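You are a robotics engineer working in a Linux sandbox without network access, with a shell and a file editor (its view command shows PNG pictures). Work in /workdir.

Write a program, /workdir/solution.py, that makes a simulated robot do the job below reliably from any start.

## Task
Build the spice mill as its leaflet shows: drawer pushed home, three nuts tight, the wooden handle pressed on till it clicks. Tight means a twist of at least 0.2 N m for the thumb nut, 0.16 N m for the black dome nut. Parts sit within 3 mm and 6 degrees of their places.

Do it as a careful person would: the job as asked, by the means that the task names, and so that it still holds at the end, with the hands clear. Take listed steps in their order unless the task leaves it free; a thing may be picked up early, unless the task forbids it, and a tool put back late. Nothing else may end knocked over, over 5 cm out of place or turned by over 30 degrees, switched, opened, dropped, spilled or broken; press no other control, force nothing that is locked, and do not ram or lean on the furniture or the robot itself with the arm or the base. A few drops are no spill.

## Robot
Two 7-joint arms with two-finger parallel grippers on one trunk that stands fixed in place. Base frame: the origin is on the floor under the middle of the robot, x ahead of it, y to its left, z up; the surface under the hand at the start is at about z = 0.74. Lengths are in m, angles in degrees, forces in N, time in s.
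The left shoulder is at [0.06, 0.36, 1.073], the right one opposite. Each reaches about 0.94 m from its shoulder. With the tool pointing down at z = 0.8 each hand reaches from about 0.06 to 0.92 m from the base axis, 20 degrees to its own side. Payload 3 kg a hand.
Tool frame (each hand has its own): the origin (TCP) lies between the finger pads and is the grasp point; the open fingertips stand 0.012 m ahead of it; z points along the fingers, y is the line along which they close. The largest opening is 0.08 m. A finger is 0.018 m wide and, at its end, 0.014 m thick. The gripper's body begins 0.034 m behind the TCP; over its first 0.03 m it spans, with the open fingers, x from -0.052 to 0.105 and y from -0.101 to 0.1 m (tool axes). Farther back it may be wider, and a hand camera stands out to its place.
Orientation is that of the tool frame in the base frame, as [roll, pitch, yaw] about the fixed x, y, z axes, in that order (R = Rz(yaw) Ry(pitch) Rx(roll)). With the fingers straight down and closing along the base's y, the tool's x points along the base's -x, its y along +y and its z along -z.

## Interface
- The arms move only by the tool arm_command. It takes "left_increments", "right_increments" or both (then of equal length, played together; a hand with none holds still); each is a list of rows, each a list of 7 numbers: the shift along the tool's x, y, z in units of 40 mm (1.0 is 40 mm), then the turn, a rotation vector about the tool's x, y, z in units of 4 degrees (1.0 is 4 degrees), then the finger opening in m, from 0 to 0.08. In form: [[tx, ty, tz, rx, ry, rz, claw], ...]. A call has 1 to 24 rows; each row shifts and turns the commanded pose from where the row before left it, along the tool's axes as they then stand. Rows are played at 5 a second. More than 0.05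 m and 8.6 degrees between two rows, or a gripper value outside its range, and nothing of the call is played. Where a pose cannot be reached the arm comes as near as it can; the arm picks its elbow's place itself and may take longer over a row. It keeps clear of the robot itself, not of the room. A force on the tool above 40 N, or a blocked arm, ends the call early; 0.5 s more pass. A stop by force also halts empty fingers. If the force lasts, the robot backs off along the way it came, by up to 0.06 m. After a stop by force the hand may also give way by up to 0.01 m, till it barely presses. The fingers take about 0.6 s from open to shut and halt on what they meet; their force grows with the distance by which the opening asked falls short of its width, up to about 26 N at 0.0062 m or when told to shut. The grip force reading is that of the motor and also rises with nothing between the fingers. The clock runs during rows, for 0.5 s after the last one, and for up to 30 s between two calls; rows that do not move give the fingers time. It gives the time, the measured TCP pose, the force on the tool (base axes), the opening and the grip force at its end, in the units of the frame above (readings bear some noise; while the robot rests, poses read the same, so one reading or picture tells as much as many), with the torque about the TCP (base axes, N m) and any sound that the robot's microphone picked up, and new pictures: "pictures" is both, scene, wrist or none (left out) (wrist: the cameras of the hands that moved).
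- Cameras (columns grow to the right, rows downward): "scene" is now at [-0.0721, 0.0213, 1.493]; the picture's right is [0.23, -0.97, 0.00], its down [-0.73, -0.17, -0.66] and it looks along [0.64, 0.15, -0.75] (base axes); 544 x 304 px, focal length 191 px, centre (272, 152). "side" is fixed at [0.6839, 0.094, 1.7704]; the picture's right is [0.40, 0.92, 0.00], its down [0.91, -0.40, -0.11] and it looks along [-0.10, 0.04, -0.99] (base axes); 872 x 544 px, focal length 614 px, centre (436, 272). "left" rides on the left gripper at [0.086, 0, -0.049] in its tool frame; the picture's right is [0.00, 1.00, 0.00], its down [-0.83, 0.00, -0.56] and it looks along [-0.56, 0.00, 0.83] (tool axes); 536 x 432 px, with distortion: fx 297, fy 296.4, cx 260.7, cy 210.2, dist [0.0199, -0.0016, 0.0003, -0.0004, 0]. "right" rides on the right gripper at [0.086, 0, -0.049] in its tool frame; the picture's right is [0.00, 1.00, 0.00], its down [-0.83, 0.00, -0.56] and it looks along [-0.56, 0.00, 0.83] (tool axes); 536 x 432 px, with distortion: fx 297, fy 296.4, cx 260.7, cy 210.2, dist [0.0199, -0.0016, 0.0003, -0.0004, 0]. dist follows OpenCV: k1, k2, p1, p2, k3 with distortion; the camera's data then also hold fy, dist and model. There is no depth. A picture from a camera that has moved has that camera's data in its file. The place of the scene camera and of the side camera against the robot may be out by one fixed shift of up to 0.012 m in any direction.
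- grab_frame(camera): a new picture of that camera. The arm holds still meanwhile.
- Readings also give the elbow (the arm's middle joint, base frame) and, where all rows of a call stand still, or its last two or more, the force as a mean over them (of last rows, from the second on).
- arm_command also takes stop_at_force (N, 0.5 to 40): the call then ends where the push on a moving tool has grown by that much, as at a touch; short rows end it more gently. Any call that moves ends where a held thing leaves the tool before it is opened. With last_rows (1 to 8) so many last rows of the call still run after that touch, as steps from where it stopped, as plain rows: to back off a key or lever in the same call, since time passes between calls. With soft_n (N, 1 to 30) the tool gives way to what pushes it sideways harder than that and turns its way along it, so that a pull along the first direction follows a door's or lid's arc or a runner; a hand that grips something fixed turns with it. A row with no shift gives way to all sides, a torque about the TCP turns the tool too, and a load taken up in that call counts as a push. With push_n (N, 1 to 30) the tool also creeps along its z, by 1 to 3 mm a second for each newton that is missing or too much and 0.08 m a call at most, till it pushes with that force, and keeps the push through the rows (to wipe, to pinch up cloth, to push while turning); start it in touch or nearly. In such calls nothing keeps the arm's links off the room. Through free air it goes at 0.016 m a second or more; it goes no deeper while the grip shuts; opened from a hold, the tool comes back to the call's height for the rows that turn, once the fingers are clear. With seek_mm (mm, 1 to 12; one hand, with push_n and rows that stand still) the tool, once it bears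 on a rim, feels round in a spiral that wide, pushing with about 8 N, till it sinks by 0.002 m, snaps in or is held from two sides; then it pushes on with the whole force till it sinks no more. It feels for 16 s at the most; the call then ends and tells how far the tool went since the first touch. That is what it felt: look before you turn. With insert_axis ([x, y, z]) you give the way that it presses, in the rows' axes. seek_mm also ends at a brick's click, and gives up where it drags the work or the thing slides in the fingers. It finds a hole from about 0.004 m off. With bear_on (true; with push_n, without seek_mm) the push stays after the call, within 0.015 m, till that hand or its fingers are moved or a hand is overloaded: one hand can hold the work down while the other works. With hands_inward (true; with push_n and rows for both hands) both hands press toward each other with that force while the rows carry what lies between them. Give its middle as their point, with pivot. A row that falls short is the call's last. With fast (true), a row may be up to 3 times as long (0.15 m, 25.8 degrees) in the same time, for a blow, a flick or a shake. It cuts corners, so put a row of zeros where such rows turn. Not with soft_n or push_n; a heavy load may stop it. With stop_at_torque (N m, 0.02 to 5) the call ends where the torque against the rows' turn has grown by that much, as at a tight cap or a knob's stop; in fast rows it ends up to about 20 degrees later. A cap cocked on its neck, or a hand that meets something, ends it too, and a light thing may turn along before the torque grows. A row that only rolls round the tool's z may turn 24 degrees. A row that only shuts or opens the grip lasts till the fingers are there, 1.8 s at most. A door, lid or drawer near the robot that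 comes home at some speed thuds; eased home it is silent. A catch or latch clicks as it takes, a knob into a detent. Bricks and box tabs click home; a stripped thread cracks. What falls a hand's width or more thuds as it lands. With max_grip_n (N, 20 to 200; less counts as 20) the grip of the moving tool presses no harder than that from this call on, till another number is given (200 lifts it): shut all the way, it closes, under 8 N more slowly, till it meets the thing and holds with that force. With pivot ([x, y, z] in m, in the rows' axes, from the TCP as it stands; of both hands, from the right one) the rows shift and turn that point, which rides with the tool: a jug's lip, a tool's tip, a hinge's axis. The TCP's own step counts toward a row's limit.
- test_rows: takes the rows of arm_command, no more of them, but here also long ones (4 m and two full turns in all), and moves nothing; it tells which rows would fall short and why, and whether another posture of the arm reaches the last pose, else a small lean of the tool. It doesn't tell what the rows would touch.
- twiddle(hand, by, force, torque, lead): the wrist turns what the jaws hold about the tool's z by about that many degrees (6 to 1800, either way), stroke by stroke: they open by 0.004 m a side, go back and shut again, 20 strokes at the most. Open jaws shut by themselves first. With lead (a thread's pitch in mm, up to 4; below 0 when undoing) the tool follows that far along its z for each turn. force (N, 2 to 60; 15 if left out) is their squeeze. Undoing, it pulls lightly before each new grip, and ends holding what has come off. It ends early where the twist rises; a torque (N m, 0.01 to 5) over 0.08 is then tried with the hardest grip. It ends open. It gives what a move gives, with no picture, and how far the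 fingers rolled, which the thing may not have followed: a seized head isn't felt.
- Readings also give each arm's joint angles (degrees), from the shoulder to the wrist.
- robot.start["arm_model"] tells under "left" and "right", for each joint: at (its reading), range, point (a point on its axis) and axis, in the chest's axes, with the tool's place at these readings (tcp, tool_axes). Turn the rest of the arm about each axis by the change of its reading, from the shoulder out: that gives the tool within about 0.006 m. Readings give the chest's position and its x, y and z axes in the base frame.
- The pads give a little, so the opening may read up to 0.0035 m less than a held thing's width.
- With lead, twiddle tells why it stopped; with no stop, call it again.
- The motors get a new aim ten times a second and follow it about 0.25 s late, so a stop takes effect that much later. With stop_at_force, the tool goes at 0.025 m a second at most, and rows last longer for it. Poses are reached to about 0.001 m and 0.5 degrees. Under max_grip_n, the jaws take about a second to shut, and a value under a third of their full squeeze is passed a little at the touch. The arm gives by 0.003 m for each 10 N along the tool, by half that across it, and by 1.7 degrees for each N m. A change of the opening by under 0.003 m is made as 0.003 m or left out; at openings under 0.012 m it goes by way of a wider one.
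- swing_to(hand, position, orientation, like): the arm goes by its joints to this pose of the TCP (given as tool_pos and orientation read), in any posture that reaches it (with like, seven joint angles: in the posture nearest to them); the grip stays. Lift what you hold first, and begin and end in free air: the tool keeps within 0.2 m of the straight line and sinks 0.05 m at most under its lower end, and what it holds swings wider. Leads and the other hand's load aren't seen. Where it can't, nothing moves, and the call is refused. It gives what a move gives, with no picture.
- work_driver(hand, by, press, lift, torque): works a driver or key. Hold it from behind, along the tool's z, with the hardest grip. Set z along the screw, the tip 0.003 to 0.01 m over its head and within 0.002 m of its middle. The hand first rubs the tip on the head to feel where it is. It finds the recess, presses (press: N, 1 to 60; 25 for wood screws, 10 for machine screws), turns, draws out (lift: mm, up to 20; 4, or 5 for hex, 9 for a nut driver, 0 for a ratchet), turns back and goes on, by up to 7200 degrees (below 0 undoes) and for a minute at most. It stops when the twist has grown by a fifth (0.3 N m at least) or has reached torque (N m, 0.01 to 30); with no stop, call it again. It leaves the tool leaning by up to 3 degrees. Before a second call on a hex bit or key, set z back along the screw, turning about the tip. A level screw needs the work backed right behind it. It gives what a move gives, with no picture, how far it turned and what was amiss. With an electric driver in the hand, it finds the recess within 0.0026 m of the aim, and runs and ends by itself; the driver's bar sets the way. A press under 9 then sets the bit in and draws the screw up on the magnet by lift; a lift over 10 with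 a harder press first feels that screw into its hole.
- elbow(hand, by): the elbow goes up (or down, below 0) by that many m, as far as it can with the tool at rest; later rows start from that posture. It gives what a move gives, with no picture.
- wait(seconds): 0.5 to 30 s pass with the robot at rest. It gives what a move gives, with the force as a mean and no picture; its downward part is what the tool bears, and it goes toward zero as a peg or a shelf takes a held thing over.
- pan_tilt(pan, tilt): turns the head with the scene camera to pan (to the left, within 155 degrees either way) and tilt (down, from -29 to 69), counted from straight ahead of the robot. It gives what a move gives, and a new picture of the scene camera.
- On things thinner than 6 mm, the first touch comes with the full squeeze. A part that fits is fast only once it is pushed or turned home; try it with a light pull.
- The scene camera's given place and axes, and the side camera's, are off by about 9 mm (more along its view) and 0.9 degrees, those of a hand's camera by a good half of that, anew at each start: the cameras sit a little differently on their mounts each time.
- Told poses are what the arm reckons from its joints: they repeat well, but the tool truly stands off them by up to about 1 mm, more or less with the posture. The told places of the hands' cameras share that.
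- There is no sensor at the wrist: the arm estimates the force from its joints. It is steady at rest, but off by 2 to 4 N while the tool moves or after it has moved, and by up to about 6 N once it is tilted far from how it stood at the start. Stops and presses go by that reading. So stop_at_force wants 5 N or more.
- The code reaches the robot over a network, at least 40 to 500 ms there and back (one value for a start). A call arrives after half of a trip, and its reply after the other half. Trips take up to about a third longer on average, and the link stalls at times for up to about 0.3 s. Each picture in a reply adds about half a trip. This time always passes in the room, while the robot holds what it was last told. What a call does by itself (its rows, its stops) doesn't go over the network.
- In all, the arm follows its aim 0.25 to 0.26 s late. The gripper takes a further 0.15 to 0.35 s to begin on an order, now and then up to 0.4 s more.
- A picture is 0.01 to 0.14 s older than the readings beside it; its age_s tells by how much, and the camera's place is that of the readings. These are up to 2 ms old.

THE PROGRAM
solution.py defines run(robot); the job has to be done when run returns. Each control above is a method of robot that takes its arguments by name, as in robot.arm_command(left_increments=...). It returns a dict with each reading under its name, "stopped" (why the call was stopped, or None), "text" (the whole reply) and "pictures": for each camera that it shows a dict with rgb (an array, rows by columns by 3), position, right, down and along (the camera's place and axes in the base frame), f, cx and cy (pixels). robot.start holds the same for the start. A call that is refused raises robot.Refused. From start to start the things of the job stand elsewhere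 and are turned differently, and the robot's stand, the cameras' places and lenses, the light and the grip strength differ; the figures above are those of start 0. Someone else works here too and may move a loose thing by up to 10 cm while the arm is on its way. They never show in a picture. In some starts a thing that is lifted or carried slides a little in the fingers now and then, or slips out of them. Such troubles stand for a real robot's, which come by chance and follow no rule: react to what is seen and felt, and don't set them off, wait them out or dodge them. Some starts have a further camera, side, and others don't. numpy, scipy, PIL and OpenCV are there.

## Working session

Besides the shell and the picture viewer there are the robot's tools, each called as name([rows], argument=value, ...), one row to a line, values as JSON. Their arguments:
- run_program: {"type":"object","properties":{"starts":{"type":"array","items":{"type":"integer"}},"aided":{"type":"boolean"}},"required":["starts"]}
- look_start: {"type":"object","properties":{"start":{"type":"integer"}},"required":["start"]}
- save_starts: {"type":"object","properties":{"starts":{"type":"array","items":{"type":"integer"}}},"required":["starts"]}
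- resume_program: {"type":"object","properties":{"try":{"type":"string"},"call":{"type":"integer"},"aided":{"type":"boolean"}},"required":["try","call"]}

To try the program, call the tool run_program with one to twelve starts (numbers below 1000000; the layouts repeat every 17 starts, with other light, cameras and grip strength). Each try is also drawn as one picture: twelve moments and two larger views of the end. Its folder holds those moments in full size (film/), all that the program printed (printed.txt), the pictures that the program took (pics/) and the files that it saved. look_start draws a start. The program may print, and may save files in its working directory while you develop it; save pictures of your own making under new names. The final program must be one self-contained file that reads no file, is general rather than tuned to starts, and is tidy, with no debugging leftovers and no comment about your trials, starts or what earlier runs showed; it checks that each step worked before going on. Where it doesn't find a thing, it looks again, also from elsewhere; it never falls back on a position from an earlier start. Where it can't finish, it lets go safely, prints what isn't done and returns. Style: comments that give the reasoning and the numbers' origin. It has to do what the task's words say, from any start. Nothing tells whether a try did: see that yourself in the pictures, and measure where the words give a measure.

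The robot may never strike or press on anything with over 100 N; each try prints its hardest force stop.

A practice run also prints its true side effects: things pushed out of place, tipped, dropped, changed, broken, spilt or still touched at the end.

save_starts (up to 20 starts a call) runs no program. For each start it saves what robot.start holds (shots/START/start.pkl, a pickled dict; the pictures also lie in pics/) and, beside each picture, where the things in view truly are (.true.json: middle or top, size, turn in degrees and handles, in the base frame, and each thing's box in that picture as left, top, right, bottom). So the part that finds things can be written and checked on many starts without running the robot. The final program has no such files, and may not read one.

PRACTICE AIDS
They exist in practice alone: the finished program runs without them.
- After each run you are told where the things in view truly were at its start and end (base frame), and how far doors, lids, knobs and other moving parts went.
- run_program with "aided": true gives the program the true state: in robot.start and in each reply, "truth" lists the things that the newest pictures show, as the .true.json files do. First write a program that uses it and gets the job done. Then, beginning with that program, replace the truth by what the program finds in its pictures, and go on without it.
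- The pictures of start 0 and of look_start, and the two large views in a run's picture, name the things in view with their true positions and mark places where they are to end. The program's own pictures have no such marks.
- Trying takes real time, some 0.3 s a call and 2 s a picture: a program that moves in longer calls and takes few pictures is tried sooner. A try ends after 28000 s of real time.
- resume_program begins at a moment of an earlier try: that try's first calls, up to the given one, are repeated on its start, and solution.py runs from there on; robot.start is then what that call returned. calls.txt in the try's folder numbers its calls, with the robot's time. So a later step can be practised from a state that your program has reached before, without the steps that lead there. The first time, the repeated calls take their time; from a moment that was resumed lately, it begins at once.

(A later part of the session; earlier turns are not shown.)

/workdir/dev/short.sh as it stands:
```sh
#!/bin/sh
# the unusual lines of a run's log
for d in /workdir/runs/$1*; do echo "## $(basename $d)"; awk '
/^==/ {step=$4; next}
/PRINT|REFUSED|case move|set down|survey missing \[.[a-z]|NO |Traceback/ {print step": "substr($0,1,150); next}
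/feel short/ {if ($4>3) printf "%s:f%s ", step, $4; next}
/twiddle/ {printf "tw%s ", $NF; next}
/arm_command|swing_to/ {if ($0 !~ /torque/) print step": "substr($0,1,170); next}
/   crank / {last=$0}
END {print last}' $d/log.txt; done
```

run_program(starts=[18,20,24,25,26,28], aided=true)

```text
start 18: the program ran to its end; ended at 1358 s after 422 calls; force stops 0; side effects: none; picture: runs/044_start18/film.png
truly, at the start (base frame, m): mill case middle [0.512, 0.049, 0.802], turned -165.0 degrees; mill drawer middle [0.701, 0.131, 0.758], turned -12.0 degrees; grinding ring middle [0.57, 0.183, 0.751], turned 152.0 degrees; mill spindle middle [0.566, 0.425, 0.792], turned 45.0 degrees; copper hopper middle [0.663, 0.462, 0.76], turned -14.0 degrees; bridge bar middle [0.597, -0.13, 0.758], turned -85.0 degrees; nylon washer middle [0.709, -0.09, 0.756], turned -85.0 degrees; steel collar middle [0.345, 0.35, 0.748], turned -6.0 degrees; red crank middle [0.492, -0.097, 0.751], turned 114.0 degrees; thumb nut middle [0.616, 0.342, 0.747], turned 131.0 degrees; thumb nut middle [0.809, 0.394, 0.747], turned -124.0 degrees; black dome nut middle [0.598, 0.262, 0.751], turned 100.0 degrees; wooden crank handle middle [0.776, 0.009, 0.753], turned -95.0 degrees; mill parts rest middle [0.652, -0.125, 0.747], turned -85.0 degrees; brass post middle [0.5, -0.319, 0.787], turned -90.0 degrees; spindle holder middle [0.505, 0.35, 0.749], turned -90.0 degrees
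truly, at the end (base frame, m): mill case middle [0.481, 0.046, 0.802], turned 30.0 degrees; mill drawer middle [0.507, 0.061, 0.77], turned 30.0 degrees; grinding ring middle [0.482, 0.047, 0.807], turned 122.0 degrees; mill spindle middle [0.48, 0.046, 0.843], turned -62.0 degrees; copper hopper middle [0.481, 0.047, 0.824], turned 30.0 degrees; bridge bar middle [0.481, 0.046, 0.849], turned 30.0 degrees; nylon washer middle [0.48, 0.046, 0.855], turned -55.0 degrees; steel collar middle [0.48, 0.046, 0.865], turned -7.0 degrees; red crank middle [0.514, 0.066, 0.883], turned 31.0 degrees; thumb nut middle [0.535, 0.077, 0.86], turned 97.0 degrees; thumb nut middle [0.426, 0.015, 0.86], turned 158.0 degrees; black dome nut middle [0.481, 0.046, 0.894], turned 53.0 degrees; wooden crank handle middle [0.551, 0.088, 0.894], turned -53.0 degrees; brass post middle [0.5, -0.363, 0.787], turned -90.0 degrees; brass post middle [0.5, -0.319, 0.787], turned -90.0 degrees; brass post middle [0.5, -0.407, 0.787], turned -90.0 degrees
The mill is built. 421 calls, t=1358, cpu 153

start 20: the program ran to its end; ended at 1367 s after 434 calls; force stops 0; side effects: none; picture: runs/044_start20/film.png
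truly, at the start (base frame, m): mill case middle [0.545, 0.149, 0.802], turned -87.0 degrees; mill drawer middle [0.483, -0.016, 0.758], turned 4.0 degrees; grinding ring middle [0.388, 0.197, 0.751], turned 104.0 degrees; mill spindle middle [0.757, 0.48, 0.792], turned 52.0 degrees; copper hopper middle [0.699, 0.243, 0.76], turned 7.0 degrees; bridge bar middle [0.662, -0.03, 0.758], turned -87.0 degrees; nylon washer middle [0.775, 0.007, 0.756], turned -87.0 degrees; steel collar middle [0.394, 0.372, 0.748], turned 117.0 degrees; red crank middle [0.782, -0.085, 0.755], turned -148.0 degrees; thumb nut middle [0.648, 0.41, 0.747], turned -140.0 degrees; thumb nut middle [0.792, 0.489, 0.747], turned 144.0 degrees; black dome nut middle [0.748, 0.37, 0.751], turned 72.0 degrees; wooden crank handle middle [0.593, 0.337, 0.753], turned -51.0 degrees; mill parts rest middle [0.717, -0.027, 0.747], turned -87.0 degrees; spindle holder middle [0.505, 0.45, 0.749], turned -90.0 degrees; brass post middle [0.5, -0.219, 0.787], turned -90.0 degrees
truly, at the end (base frame, m): mill case middle [0.543, 0.149, 0.802], turned -87.0 degrees; mill drawer middle [0.544, 0.118, 0.77], turned -87.0 degrees; grinding ring middle [0.543, 0.149, 0.807], turned 122.0 degrees; mill spindle middle [0.542, 0.149, 0.843], turned 4.0 degrees; copper hopper middle [0.543, 0.149, 0.824], turned 69.0 degrees; bridge bar middle [0.542, 0.148, 0.849], turned -87.0 degrees; nylon washer middle [0.542, 0.149, 0.855], turned 14.0 degrees; steel collar middle [0.542, 0.149, 0.865], turned 119.0 degrees; red crank middle [0.545, 0.11, 0.883], turned -85.0 degrees; thumb nut middle [0.546, 0.086, 0.86], turned 176.0 degrees; thumb nut middle [0.539, 0.212, 0.86], turned 80.0 degrees; black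 dome nut middle [0.542, 0.149, 0.895], turned 7.0 degrees; wooden crank handle middle [0.549, 0.067, 0.894], turned 18.0 degrees; brass post middle [0.5, -0.351, 0.787], turned -90.0 degrees; brass post middle [0.5, -0.307, 0.787], turned -90.0 degrees; brass post middle [0.5, -0.263, 0.787], turned -90.0 degrees
The mill is built. 434 calls, t=1367, cpu 121

start 24: the program ran to its end; ended at 1410 s after 457 calls; force stops 0; side effects: none; picture: runs/044_start24/film.png
truly, at the start (base frame, m): mill case middle [0.733, 0.12, 0.802], turned -13.0 degrees; mill drawer middle [0.56, -0.124, 0.758], turned 128.0 degrees; grinding ring middle [0.596, 0.283, 0.751], turned 143.0 degrees; mill spindle middle [0.514, 0.388, 0.792], turned 130.0 degrees; copper hopper middle [0.757, 0.312, 0.76], turned -165.0 degrees; bridge bar middle [0.75, -0.079, 0.758], turned -94.0 degrees; nylon washer middle [0.867, -0.057, 0.756], turned -94.0 degrees; steel collar middle [0.758, 0.499, 0.748], turned 30.0 degrees; red crank middle [0.539, 0.11, 0.751], turned 145.0 degrees; thumb nut middle [0.701, 0.406, 0.747], turned -3.0 degrees; thumb nut middle [0.677, 0.466, 0.747], turned 36.0 degrees; black dome nut middle [0.846, -0.011, 0.751], turned -90.0 degrees; wooden crank handle middle [0.681, 0.002, 0.753], turned 81.0 degrees; spindle holder middle [0.605, 0.4, 0.749], turned -90.0 degrees; brass post middle [0.6, -0.269, 0.787], turned -90.0 degrees; brass post middle [0.6, -0.313, 0.787], turned -90.0 degrees
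truly, at the end (base frame, m): mill case middle [0.692, 0.137, 0.802], turned -120.0 degrees; mill drawer middle [0.676, 0.111, 0.77], turned -120.0 degrees; grinding ring middle [0.692, 0.136, 0.807], turned 157.0 degrees; mill spindle middle [0.692, 0.137, 0.843], turned 58.0 degrees; copper hopper middle [0.692, 0.136, 0.824], turned -166.0 degrees; bridge bar middle [0.691, 0.136, 0.849], turned -121.0 degrees; nylon washer middle [0.691, 0.137, 0.855], turned -70.0 degrees; steel collar middle [0.691, 0.136, 0.865], turned -123.0 degrees; red crank middle [0.671, 0.103, 0.883], turned -121.0 degrees; thumb nut middle [0.724, 0.191, 0.86], turned -40.0 degrees; thumb nut middle [0.66, 0.083, 0.86], turned -16.0 degrees; black dome nut middle [0.691, 0.136, 0.895], turned -131.0 degrees; wooden crank handle middle [0.649, 0.065, 0.894], turned -70.0 degrees
Attempt 1 at the collar failed: the fingers closed to 0.0 mm, which is not the collar's width.
The mill is built. 457 calls, t=1409, cpu 160

start 25: the program did not end by itself; ended at 52 s after 46 calls; force stops 0; side effects: none; picture: runs/044_start25/film.png
truly, at the start (base frame, m): mill case middle [0.601, 0.123, 0.802], turned -85.0 degrees; mill drawer middle [0.457, -0.146, 0.758], turned -130.0 degrees; grinding ring middle [0.58, -0.011, 0.751], turned 8.0 degrees; mill spindle middle [0.489, 0.146, 0.792], turned 105.0 degrees; copper hopper middle [0.612, 0.316, 0.76], turned -108.0 degrees; bridge bar middle [0.597, -0.133, 0.758], turned -107.0 degrees; nylon washer middle [0.715, -0.139, 0.756], turned -107.0 degrees; steel collar middle [0.706, 0.325, 0.748], turned -3.0 degrees; red crank middle [0.733, 0.151, 0.751], turned 174.0 degrees; thumb nut middle [0.709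, 0.125, 0.747], turned -122.0 degrees; thumb nut middle [0.747, 0.477, 0.747], turned 54.0 degrees; black dome nut middle [0.682, 0.005, 0.751], turned 150.0 degrees; wooden crank handle middle [0.495, -0.034, 0.753], turned -70.0 degrees; mill parts rest middle [0.649, -0.149, 0.747], turned -107.0 degrees; spindle holder middle [0.505, 0.35, 0.749], turned -90.0 degrees; brass post middle [0.5, -0.319, 0.787], turned -90.0 degrees
truly, at the end (base frame, m): mill case middle [0.601, 0.123, 0.802], turned -85.0 degrees; mill drawer middle [0.457, -0.146, 0.758], turned -130.0 degrees; grinding ring middle [0.58, -0.011, 0.751], turned 8.0 degrees; mill spindle middle [0.489, 0.146, 0.792], turned 105.0 degrees; copper hopper middle [0.612, 0.316, 0.76], turned -108.0 degrees; bridge bar middle [0.597, -0.133, 0.758], turned -107.0 degrees; nylon washer middle [0.715, -0.139, 0.756], turned -107.0 degrees; steel collar middle [0.706, 0.325, 0.748], turned -3.0 degrees; red crank middle [0.733, 0.151, 0.751], turned 174.0 degrees; thumb nut middle [0.709, 0.125, 0.747], turned -122.0 degrees; thumb nut middle [0.747, 0.477, 0.747], turned 54.0 degrees; black dome nut middle [0.682, 0.005, 0.751], turned 150.0 degrees; wooden crank handle middle [0.495, -0.034, 0.753], turned -70.0 degrees; brass post middle [0.5, -0.319, 0.787], turned -90.0 degrees; mill parts rest middle [0.649, -0.149, 0.747], turned -107.0 degrees; brass post middle [0.5, -0.363, 0.787], turned -90.0 degrees

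start 26: the program ran to its end; ended at 1741 s after 656 calls; force stops 1, the hardest at 40 N; side effects: none; picture: runs/044_start26/film.png
truly, at the start (base frame, m): mill case middle [0.617, 0.096, 0.802], turned -115.0 degrees; mill drawer middle [0.493, -0.158, 0.758], turned 73.0 degrees; grinding ring middle [0.398, -0.029, 0.751], turned 75.0 degrees; mill spindle middle [0.785, 0.284, 0.792], turned 130.0 degrees; copper hopper middle [0.618, 0.27, 0.76], turned 79.0 degrees; bridge bar middle [0.676, -0.172, 0.758], turned -62.0 degrees; nylon washer middle [0.763, -0.091, 0.756], turned -62.0 degrees; steel collar middle [0.569, 0.432, 0.748], turned 72.0 degrees; red crank middle [0.769, -0.177, 0.755], turned -153.0 degrees; thumb nut middle [0.72, 0.371, 0.747], turned -34.0 degrees; thumb nut middle [0.802, 0.376, 0.747], turned -161.0 degrees; black dome nut middle [0.439, 0.192, 0.751], turned 148.0 degrees; wooden crank handle middle [0.772, 0.112, 0.753], turned 47.0 degrees; spindle holder middle [0.505, 0.35, 0.749], turned -90.0 degrees; mill parts rest middle [0.724, -0.146, 0.747], turned -62.0 degrees; brass post middle [0.5, -0.319, 0.787], turned -90.0 degrees
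truly, at the end (base frame, m): mill case middle [0.54, 0.107, 0.802], turned -90.0 degrees; mill drawer middle [0.539, 0.076, 0.77], turned -90.0 degrees; grinding ring middle [0.54, 0.106, 0.807], turned 40.0 degrees; mill spindle middle [0.54, 0.107, 0.843], turned 90.0 degrees; copper hopper middle [0.54, 0.105, 0.824], turned 118.0 degrees; bridge bar middle [0.54, 0.107, 0.849], turned -89.0 degrees; nylon washer middle [0.54, 0.108, 0.855], turned -49.0 degrees; steel collar middle [0.54, 0.108, 0.865], turned 38.0 degrees; red crank middle [0.541, 0.069, 0.883], turned -89.0 degrees; thumb nut middle [0.541, 0.044, 0.86], turned -84.0 degrees; thumb nut middle [0.54, 0.17, 0.86], turned 148.0 degrees; black dome nut middle [0.54, 0.107, 0.894], turned -160.0 degrees; wooden crank handle middle [0.542, 0.025, 0.894], turned -108.0 degrees; brass post middle [0.5, -0.363, 0.787], turned -90.0 degrees; brass post middle [0.5, -0.319, 0.787], turned -90.0 degrees; brass post middle [0.5, -0.407, 0.787], turned -90.0 degrees
Attempt 1 at the dome failed: the fingers met something on their way to the dome.
Attempt 2 at the dome failed: the fingers met something on their way to the dome.
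The mill is built. 656 calls, t=1741, cpu 236

start 28: the program ran to its end; ended at 759 s after 431 calls; force stops 0; side effects: none; picture: runs/044_start28/film.png
truly, at the start (base frame, m): mill case middle [0.554, 0.232, 0.802], turned 20.0 degrees; mill drawer middle [0.518, 0.022, 0.758], turned -179.0 degrees; grinding ring middle [0.34, 0.211, 0.751], turned 80.0 degrees; mill spindle middle [0.534, 0.584, 0.792], turned 10.0 degrees; copper hopper middle [0.688, 0.41, 0.76], turned -73.0 degrees; bridge bar middle [0.648, -0.024, 0.758], turned -90.0 degrees; nylon washer middle [0.763, 0.006, 0.756], turned -90.0 degrees; steel collar middle [0.458, 0.377, 0.748], turned 43.0 degrees; red crank middle [0.717, 0.281, 0.751], turned -68.0 degrees; thumb nut middle [0.547, 0.524, 0.747], turned -165.0 degrees; thumb nut middle [0.834, 0.456, 0.747], turned 14.0 degrees; black dome nut middle [0.692, 0.553, 0.751], turned -170.0 degrees; wooden crank handle middle [0.601, 0.099, 0.753], turned -78.0 degrees; spindle holder middle [0.505, 0.45, 0.749], turned -90.0 degrees; brass post middle [0.5, -0.219, 0.787], turned -90.0 degrees; mill parts rest middle [0.703, -0.024, 0.747], turned -90.0 degrees
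truly, at the end (base frame, m): mill case middle [0.47, 0.225, 0.802], turned 16.0 degrees; mill drawer middle [0.487, 0.018, 0.758], turned -30.0 degrees; grinding ring middle [0.34, 0.211, 0.751], turned 80.0 degrees; mill spindle middle [0.534, 0.584, 0.792], turned 10.0 degrees; copper hopper middle [0.688, 0.41, 0.76], turned -73.0 degrees; bridge bar middle [0.648, -0.024, 0.758], turned -90.0 degrees; nylon washer middle [0.763, 0.006, 0.756], turned -90.0 degrees; steel collar middle [0.458, 0.377, 0.748], turned 43.0 degrees; red crank middle [0.717, 0.281, 0.751], turned -68.0 degrees; thumb nut middle [0.547, 0.524, 0.747], turned -165.0 degrees; thumb nut middle [0.834, 0.456, 0.747], turned 14.0 degrees; black dome nut middle [0.692, 0.553, 0.751], turned -170.0 degrees; wooden crank handle middle [0.599, 0.099, 0.753], turned -113.0 degrees; brass post middle [0.5, -0.351, 0.787], turned -90.0 degrees; brass post middle [0.5, -0.307, 0.787], turned -90.0 degrees; brass post middle [0.5, -0.263, 0.787], turned -90.0 degrees
Attempt 1 at the drawer failed: the drawer does not go on.
Attempt 2 at the drawer failed: the drawer does not go on.
Attempt 3 at the drawer failed: the drawer slipped out of the fingers.
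Attempt 4 at the drawer failed: the drawer does not go on.
Not done: drawer, ring, spindle, hopper, bar, nut, nut, washer, collar, crank, dome, handle 431 calls, t=759, cpu 174
```

```bash
cd /workdir; ls runs/044_start25; cat runs/044_start25/printed.txt | tail; cat runs/044_start25/log.txt; tail -3 runs/044_start25/calls.txt; dev/short.sh 044 | cut -c1-400
```

```text
calls.txt
film
film.png
log.txt
pics
printed.txt
solution.py
state0.pkl
  #46 survey missing [] [0.6   0.122] -86
== #46 t=52 drawer
44 49.5 s grab_frame
45 51.6 s swing_to
46 51.7 s grab_frame
## 044_start18
drawer:   case move (array([0.48 , 0.045]), 30, 'right')
drawer:   case moved [0.481 0.046] 29.8
drawer:   case move None
drawer:   #80 set down
drawer:f4.4 nut:f6.4 nut:f7.3 nut:f5.8 nut:f6.6 tw1080.0 tw980.0 tw146.0 tw1050.0 tw900.0 tw256.0 crank:f9.2 crank:f4.2 tw1030.0 tw900.0 tw110.0 handle: REFUSED swing_to it found no way there; nothing moved
handle:   #392 set down
handle:     #415 arm_command left [-2.5, 1.1, 26.0] None snap 
handle: PRINT The mill is built. 421 calls, t=1358, cpu 153
   crank 0.6 d-s 115 s-c -3 c-m 1
## 044_start20
drawer:   case move None
drawer:   #60 set down
drawer:f60.9 drawer:f6.8 spindle:f3.2 tw1080.0 tw1040.0 tw42.0 tw1080.0 tw910.0 tw184.0 crank:f7.9 crank:   #259 set down
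crank:f9.5 tw1060.0 tw940.0 tw40.0 handle:f12.3 handle:f12.2 handle:f12.2 handle:f12.3 handle:f12.3 handle:f12.0 handle:     #428 arm_command left [-4.2, -2.8, 26.0] None snap 
handle: PRINT The mill is built. 434 calls, t=1367, cpu 121
   crank 1.5 d-s 3 s-c -1 c-m 2
## 044_start24
drawer:   case move (array([0.69 , 0.135]), -120, 'left')
drawer:   case moved [0.692 0.135] -120.6
drawer:   case move None
drawer:f61.6 drawer:f5.6 hopper:f3.7 nut:f3.2 tw1080.0 tw1020.0 tw86.0 nut:f8.5 nut:f7.8 nut:f9.0 nut:f8.3 nut:f8.3 nut:f3.2 tw1040.0 tw900.0 tw234.0 washer:f3.7 collar: PRINT Attempt 1 at the collar failed: the fingers closed to 0.0 mm, which is not the collar's width.
collar:f3.2 crank:f10.1 dome:f4.0 tw1080.0 tw950.0 handle:     #444 arm_command right [-3.6, -2.2, 26.0] None snap 
handle: PRINT The mill is built. 457 calls, t=1409, cpu 160
   crank 0.7 d-s 171 s-c -1 c-m -1
## 044_start25

## 044_start26
drawer:   case move (array([0.54 , 0.105]), -90, 'left')
drawer:   case moved [0.54  0.104] -90.0
drawer:   case move None
drawer:f4.5 ring:f7.9 ring:f9.0 ring:f9.6 ring:f9.1 ring:f9.9 spindle:f3.4 bar:f19.8 bar:f20.0 bar:f18.9 bar:f20.5 bar:f20.5 bar:f20.5 bar:f20.2 bar:f20.5 bar:f20.3 bar:f19.7 bar:f19.2 bar:f20.8 nut:f7.7 nut:f7.7 nut:f7.7 nut:f7.5 nut:f6.8 nut:f7.9 nut:f7.9 nut:f7.5 nut:f7.5 nut:f7.3 nut:f7.6 nut:f6.2 tw1080.0 tw950.0 tw244.0 tw1080.0 tw940.0 tw253.0 crank:f3.5 crank:   #354 set down
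crank:f9.9 crank:f8.2 crank:f10.2 crank:f9.9 crank:f10.8 crank:f3.1 dome: PRINT Attempt 1 at the dome failed: the fingers met something on their way to the dome.
dome:     #473 arm_command left [-0.5, -0.7, 0.9] stopped in row 14 (left hand): the force on the tool passed its limit at 40 N (the readings are from after the  
dome: PRINT Attempt 2 at the dome failed: the fingers met something on their way to the dome.
dome:f3.3 tw1080.0 tw960.0 handle:   #627 set down
handle:     #650 arm_command left [-3.4, -0.1, 25.9] None snap 
handle: PRINT The mill is built. 656 calls, t=1741, cpu 236
   crank 1.4 d-s 110 s-c -1 c-m 1
## 044_start28
drawer:   case move (array([0.48 , 0.225]), 15, 'left')
drawer:   case moved [0.48  0.226] 14.9
drawer:   case move None
drawer:f63.9 drawer:f62.9 drawer:f62.4 drawer:f62.2 drawer:f62.0 drawer:f61.1 drawer:f61.1 drawer:f60.8 drawer:f60.8 drawer:f60.7 drawer:f60.7 drawer:f61.2 drawer:f60.8 drawer:f60.8 drawer:f60.5 drawer:f60.6 drawer:f60.2 drawer: PRINT Attempt 1 at the drawer failed: the drawer does not go on.
drawer:   #177 survey missing ['drawer'] [0.477 0.226] 16
drawer:f4.3 drawer:   #183 set down
drawer:   case move None
drawer:f63.8 drawer:f63.6 drawer:f63.8 drawer:f64.0 drawer:f63.1 drawer:f62.5 drawer:f62.4 drawer:f61.8 drawer:f61.8 drawer:f61.5 drawer:f60.2 drawer:f60.6 drawer:f60.5 drawer:f60.2 drawer:f60.5 drawer:f60.3 drawer:f59.8 drawer: PRINT Attempt 2 at the drawer failed: the drawer does not go on.
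drawer:   #298 survey missing ['drawer'] [0.473 0.226] 16
drawer:   #304 set down
drawer:   case move None
drawer:     #310 arm_command left [-0.9, 0.5, -0.3] stopped in row 5 (left hand): the held thing left the tool; the commanded pose is now the measured one  
drawer: PRINT Attempt 3 at the drawer failed: the drawer slipped out of the fingers.
drawer:   case move None
drawer:f63.9 drawer:f63.5 drawer:f63.7 drawer:f63.5 drawer:f63.3 drawer:f63.4 drawer:f63.1 drawer:f62.9 drawer:f62.8 drawer:f62.6 drawer:f62.7 drawer:f62.8 drawer:f62.4 drawer:f62.1 drawer:f61.9 drawer:f61.9 drawer:f61.5 drawer: PRINT Attempt 4 at the drawer failed: the drawer does not go on.
drawer:   #430 set down
drawer: PRINT Not done: drawer, ring, spindle, hopper, bar, nut, nut, washer, collar, crank, dome, handle 431 calls, t=759, cpu 174
```

```bash
cd /workdir/dev && cat sim.py | head -70; ls -la --time-style=full-iso ../runs/044_start25/ ../runs/044_start26 | cut -c24-; free -m
```

```text
# kinematics-only dry run of the Builder:  python sim.py [-v] starts...
ONLY='abcdefghij'
exec(open('lib.py').read())
VERB='-v' in sys.argv
class Fake:
    Refused=KeyError
    def __init__(s,k):
        s.start=start(k%17); s.R=dict(s.start); s.R['stopped']=None; s.K={h:Arm(s,h) for h in('left','right')}; s.T={h:s.K[h].tool for h in s.K}; s.hold={h:0 for h in s.K}; s.log=[]; s.swings=0; s.high=0
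    def put(s,h,T,q=None):
        K=s.K[h]; old=np.array(s.R[h+'_joint angles'])
        if q is None: q=K.follow(old,T)
        if not np.isfinite(q).all():
            if not s.log or s.log[-1]!='edge': s.log.append('edge')
            q=old
        s.T[h]=T; s.R=dict(s.R); s.R[h+'_joint angles']=list(q); s.R[h+'_tool_pos']=list(T[:3,3]); s.R[h+'_orientation']=list(Rotation.from_matrix(T[:3,:3]).as_euler('xyz',degrees=True)); s.R['stopped']=None; s.R['heard']=None
    def swing_to(s,hand,position,orientation,like):
        s.swings+=1; s.put(hand,pose(position,Rotation.from_euler('xyz',orientation,degrees=True).as_matrix()),np.array(like)); return s.R
    def arm_command(s,**k):
        h='left' if 'left_increments' in k else 'right'; T=s.T[h]
        for r in k[h+'_increments']:
            assert norm(r[:3])*.04<=.05 and norm(r[3:6])*4<=8.6,r
            T=T@twist(np.r_[np.array(r[:3])*.04,np.radians(r[3:6])*4]); q=np.array(s.R[h+'_joint angles']); q[6]+=s.K[h].signs[6]*r[5]*4
            s.put(h,T,q if norm(r[:5])<.01 and abs(q[6]+45)<160 else None)
        c=r[6]; w=s.hold[h]
        s.R[h+'_gripper_width']=(min(c,-w) if w<0 else max(c,w))
        s.waited=getattr(s,'waited',0)+1
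        if s.waited>15:
            for x in s.K: s.R[x+'_mean force']=[50,30*(-1)**s.waited,0]
        if 'push_n' in k: s.R['heard']='snap'
        if 'stop_at_torque' in k: s.R['stopped']='torque'
        return s.R
    def twiddle(s,hand,by,**k): s.put(hand,mm(z=-by/360)@s.T[hand]); s.R['fingers rolled']=by; s.R['stopped']='the twist rose'; return s.R
    def wait(s,seconds):
        for h in s.K: s.R[h+'_mean force']=[0,0,0]
        s.waited=0; return s.R
def why(P,p,goals,back,wig):
    R=P.relief(p); out=f'top{int(R.clears(skin_toward(p, p.middle + [0, 0, 9])[0], 0, -4))}'
    n=np.zeros(6,int)
    for g in p.kind.grasps:
        for T in p.pose@p.kind.turns@g.pose:
            path=np.array([T,T@mm(z=-25),T@mm(z=-50),T@HOVER]); ti=R.clears(apply(path,finger_points(g.opening)).reshape(-1,3),2,.3); pa=R.clears(apply(path,PALM_POINTS).reshape(-1,3),4,2.5)
            n[0]+=1; n[1]+=ti; n[2]+=pa; n[3]+=ti and pa
            if ti and pa:
                n[4]+=any(len(a.postures(T)) and len(a.postures(T@HOVER)) for a in P.arms); n[5]+=any(bool(R.way(a,[T@HOVER,T],g.opening)) for a in P.arms)
    return f'{p.pose[:3,3].round(3)} {out} all/tips/palm/both/ik/way {n} seat {sum(bool(P.to_goal(R,a,goals,g,back,wig)) for g in p.kind.grasps for a in P.arms)}'
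def fit(*a,**k): pass
Arm.look=lambda s: None
class Dry(Builder):
    def survey(s):
        if s.mill:
            if len([t for t in s.others() if t.name=='nut'])<2 and not any(c.middle[2]>TABLE+.014 for c in s.loose('crank')):
                s.things+=[Thing(KINDS['nut'],shift(*t['centre'][:2],TABLE)) for t in truth(S) if t['name']=='thumb nut' and all(norm(n.middle[:2]-t['centre'][:2])>.02 for n in NUTS)]
            return
        T,s.table,s.scenery=LAYOUT; s.mill,s.things=T[:1],T[1:]
    def measure(s,*a,**k): return True
    def examine(s,part):
        global evidence
        T=part.pose; evidence=lambda *a:0; g=s.glance; n=[]; s.glance=lambda t:n.extend(g(t)) or []; super().examine(part); part.pose=T; del s.glance
        if len(n)<3: F.log.append(f'exam {part.name} {len(n)}')
    def take(s,part,grasp,way):
        F.hold[way.arm.side]=0; g=Arm.grip
        def grip(a,o):
            if o==0: F.hold[a.side]=grasp.width-MM
            return g(a,o)
        Arm.grip=grip
        try: r=super().take(part,grasp,way)
        finally: Arm.grip=g
        if VERB or way.cost>5: F.log.append(f'{part.name}:{r.side[0]}{tilt_of(r.tool@DOWN):.0f}/{way.cost:.1f}')
        return r
    def fetch(s,step):


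nt    4096 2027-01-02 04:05:20.343555488 +0000 .
nt    4096 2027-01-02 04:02:26.979548176 +0000 ..
nt     900 1970-01-01 00:00:00.000000000 +0000 calls.txt
nt    4096 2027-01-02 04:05:19.923555470 +0000 film
nt 1408552 1970-01-01 00:00:00.000000000 +0000 film.png
nt      61 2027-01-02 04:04:46.175554047 +0000 log.txt
nt    4096 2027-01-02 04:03:09.075423162 +0000 pics
nt       0 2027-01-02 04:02:16.370751425 +0000 printed.txt
nt  113505 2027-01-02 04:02:15.948797963 +0000 solution.py
nt 1523897 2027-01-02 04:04:46.180557667 +0000 state0.pkl



nt    4096 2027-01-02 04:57:43.059688042 +0000 .
nt    4096 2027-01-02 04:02:26.979548176 +0000 ..
nt   15230 1970-01-01 00:00:00.000000000 +0000 calls.txt
nt    4096 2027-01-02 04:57:42.947688038 +0000 film
nt 1529170 1970-01-01 00:00:00.000000000 +0000 film.png
nt   14587 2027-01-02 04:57:06.494329813 +0000 log.txt
nt   12288 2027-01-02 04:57:03.141199235 +0000 pics
nt     210 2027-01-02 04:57:06.494329813 +0000 printed.txt
nt  113505 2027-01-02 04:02:16.573027770 +0000 solution.py
nt 1523897 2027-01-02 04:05:26.443555745 +0000 state0.pkl
nt 1524444 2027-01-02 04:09:01.632930521 +0000 state1.pkl
nt 1527565 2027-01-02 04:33:53.499249736 +0000 state10.pkl
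nt 1532089 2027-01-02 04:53:42.268394469 +0000 state11.pkl
nt 1524678 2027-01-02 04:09:45.851103778 +0000 state2.pkl
nt 1524912 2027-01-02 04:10:16.241560385 +0000 state3.pkl
nt 1525146 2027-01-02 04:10:56.952654714 +0000 state4.pkl
nt 1525380 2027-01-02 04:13:26.056157871 +0000 state5.pkl
nt 1525771 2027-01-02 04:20:08.405064883 +0000 state6.pkl
nt 1526161 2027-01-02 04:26:32.344678688 +0000 state7.pkl
nt 1526395 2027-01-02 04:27:29.028099771 +0000 state8.pkl
nt 1526629 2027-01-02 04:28:09.333259170 +0000 state9.pkl
nt  107162 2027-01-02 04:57:06.500425328 +0000 trace.pkl
nt  108513 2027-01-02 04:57:06.498596336 +0000 views.pkl
               total        used        free      shared  buff/cache   available
Mem:            3984         330        3607          13         272        3654
Swap:              0           0           0
```

```bash
cd /workdir/dev && ls ../runs/044_start25/pics | grep png | tr '\n' ' '; sed -i "s/V=views_of('044_start25',1,46)/V=views_of('044_start25',1,99)/" mem.py && python3 mem.py
```

```text
000_left.png 000_right.png 000_scene.png 000_side.png 003_left.png 006_left.png 008_left.png 010_left.png 013_left.png 015_left.png 017_left.png 020_left.png 022_left.png 024_left.png 027_left.png 031_right.png 033_right.png 036_right.png 038_right.png 040_right.png 043_right.png 045_right.png 047_right.png 050_right.png 052_right.png 054_right.png start rss 97 peak 100 1s
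22 views rss 175 peak 175 1s
survey rss 679 peak 699 40s
[('hopper', [0.612, 0.316, 0.76]), ('drawer', [0.457, -0.144, 0.758]), ('bar', [0.597, -0.132, 0.758])] 14
freed rss 676 peak 678 40s
places rss 677 peak 879 42s
move rss 677 peak 879 122s
[0.405 0.09 ]
```

```bash
cd /workdir && grep -v "feel short" runs/044_start28/log.txt | cut -c1-200; cat dev/w1.py
```

```text
  #48 survey missing [] [0.554 0.233] 20
== #48 t=94 drawer
  case move (array([0.48 , 0.225]), 15, 'left')
   #53 measure casex1 1v edge 0.49 col 0.46 ok err [0.5, 1.3, 0.0] yaw 0.1 tilt 0/0
   #61 measure casex1 1v edge 0.49 col 0.44 ok err [0.1, 1.4, 0.0] yaw -0.1 tilt 0/0
  case moved [0.48  0.226] 14.9
  case move None
   #64 measure drawerx1 1v edge 0.58 col 0.61 ok err [-0.4, 0.9, -0.2] yaw -0.5 tilt 0/0
  #68 took drawer left lean 20 width 56.0 cost 0.7
   #71 measure casex1 1v edge 0.53 col 0.25 ok err [-0.3, 0.8, 0.0] yaw 0.2 tilt 0/0
   #71 in hand [-1.5, 0.0, 2.2] [0.0, 4.6, -0.0] ev 0.19 err [-0.5, 1.5, -3.9] yaw 0.3 tilt 4/0
PRINT Attempt 1 at the drawer failed: the drawer does not go on.
   #169 measure casex1 5v edge 0.57 col 0.61 ok err [-0.2, 1.0, 0.0] yaw 0.7 tilt 0/0
  #177 survey missing ['drawer'] [0.477 0.226] 16
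   #183 measure drawerx1 1v edge 0.57 col 0.61 ok err [0.4, -0.2, -0.2] yaw 0.6 tilt 0/0
  #183 set down
== #183 t=353 drawer
  case move None
   #185 measure drawerx1 1v edge 0.55 col 0.58 ok err [0.5, 0.2, -0.2] yaw 0.5 tilt 0/0
  #189 took drawer left lean 20 width 56.0 cost 0.6
   #192 measure casex1 1v edge 0.53 col 0.29 ok err [-0.3, 0.3, 0.0] yaw 0.6 tilt 0/0
   #192 in hand [-2.2, 0.1, 1.1] [0.3, 4.7, 0.0] ev 0.22 err [-0.7, 1.3, -4.5] yaw -0.5 tilt 5/0
PRINT Attempt 2 at the drawer failed: the drawer does not go on.
   #290 measure casex1 5v edge 0.51 col 0.61 ok err [-0.2, 0.5, 0.0] yaw 0.1 tilt 0/0
  #298 survey missing ['drawer'] [0.473 0.226] 16
   #304 measure drawerx1 1v edge 0.65 col 0.22 ok err [0.7, 1.0, -0.2] yaw 0.0 tilt 0/0
  #304 set down
== #304 t=551 drawer
  case move None
   #306 measure drawerx1 1v edge 0.61 col 0.20 ok err [0.6, 1.1, -0.2] yaw -0.0 tilt 0/0
    #310 arm_command left [-0.9, 0.5, -0.3] stopped in row 5 (left hand): the held thing left the tool; the commanded pose is now the measured one  
PRINT Attempt 3 at the drawer failed: the drawer slipped out of the fingers.
   #357 measure casex1 5v edge 0.57 col 0.60 ok err [0.1, 0.9, 0.0] yaw 0.1 tilt 0/0
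  #362 survey missing [] [0.473 0.226] 16
== #362 t=644 drawer
  case move None
   #365 measure drawerx1 1v edge 0.63 col 0.25 ok err [0.3, 1.3, -0.2] yaw 0.5 tilt 0/0
  #369 took drawer left lean 20 width 56.0 cost 2.6
   #372 measure casex1 1v edge 0.57 col 0.25 ok err [0.0, 0.5, 0.0] yaw 0.1 tilt 0/0
   #372 in hand [-1.7, 0.2, 0.8] [0.2, 4.6, 0.0] ev 0.21 err [-0.8, 1.1, -4.3] yaw -0.1 tilt 5/0
PRINT Attempt 4 at the drawer failed: the drawer does not go on.
   #430 measure drawerx1 1v edge 0.58 col 0.52 ok err [1.1, 0.4, -0.2] yaw 0.3 tilt 0/0
  #430 set down
PRINT Not done: drawer, ring, spindle, hopper, bar, nut, nut, washer, collar, crank, dome, handle 431 calls, t=759, cpu 174
# overlay single-view fits of a run:  python w1.py RUN [call numbers]
exec(open('/workdir/dev/lib.py').read())
def load_run(run):
    run=glob.glob(f'/workdir/runs/{run}*')[0] if not run.startswith('/') else run
    pics=[f for f in sorted(glob.glob(run+'/pics/*.png'),key=lambda f:int(os.path.basename(f).split('_')[0])) if not os.path.basename(f).startswith('000')]
    grabs=[int(l.split()[0]) for l in open(run+'/calls.txt') if 'grab_frame' in l]
    st=ld(sorted(glob.glob(run+'/state*.pkl'))[0]); out=[]
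    for e in ld(run+'/views.pkl'):
        n,side,P,things,T0=e[:5]; x=e[5] if len(e)>5 else {}
        a=FA(side); a.mount,a.cast=st['arms'][side=='right'][:2]; a.opening=x.get('opening',.066)
        v=View(pic(pics[len(pics)-len(grabs)+grabs.index(n)]),a)
        out.append((n,v,[Thing(KINDS[k],T) for k,T in things],[Thing(KINDS[k],T) for k,T in x.get('others',[])],T0))
    return out
def whole(v,things,others,gain=1.3):
    im=np.clip(v.rgb*gain,0,255).astype(np.uint8); im[v.clear==0]//=2
    o=Outline(things,v,others)
    for p in v.project(o.points): cv2.circle(im,tuple(np.round(p*16).astype(int)),10,(0,255,255),-1,shift=4)
    return im
def parts_of(thing,v,others=()):
    o=Outline([thing],v,others); e=o.support(np.eye(4)[None])[0]/(o.weights.sum()+30)
    p,c=skin_toward(thing,v.eye); s=v.shows(p)&~hidden(p,v.eye,[thing,*others]); col=sample(v.colour,v.project(p[s])[None])[0]; out=f'edge {e:.2f}'
    for n in set(c[s]): k=list(COLOURS)[n]; x=col[c[s]==n]; out+=f' | {k} n{len(x)} like {likeness(x,*COLOURS[k]).mean():.2f} med {np.median(x,0).round(2).tolist()}'
    return out
if __name__=='__main__':
    R=load_run(sys.argv[1]); want=[int(a) for a in sys.argv[2:]]; ims=[]
    for n,v,things,others,T0 in R:
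        if n in want or not want:
            print(n,things[0].name,parts_of(things[0],v,others+things[1:])); im=whole(v,things,others); cv2.putText(im,f'{n} {things[0].name}',(5,20),0,.6,(255,255,255),2); ims.append(im)
    while len(ims)%3: ims.append(ims[0]*0)
    cv2.imwrite('/workdir/pics/w1.png',np.vstack([np.hstack(ims[i:i+3]) for i in range(0,len(ims),3)])[...,::-1])
```

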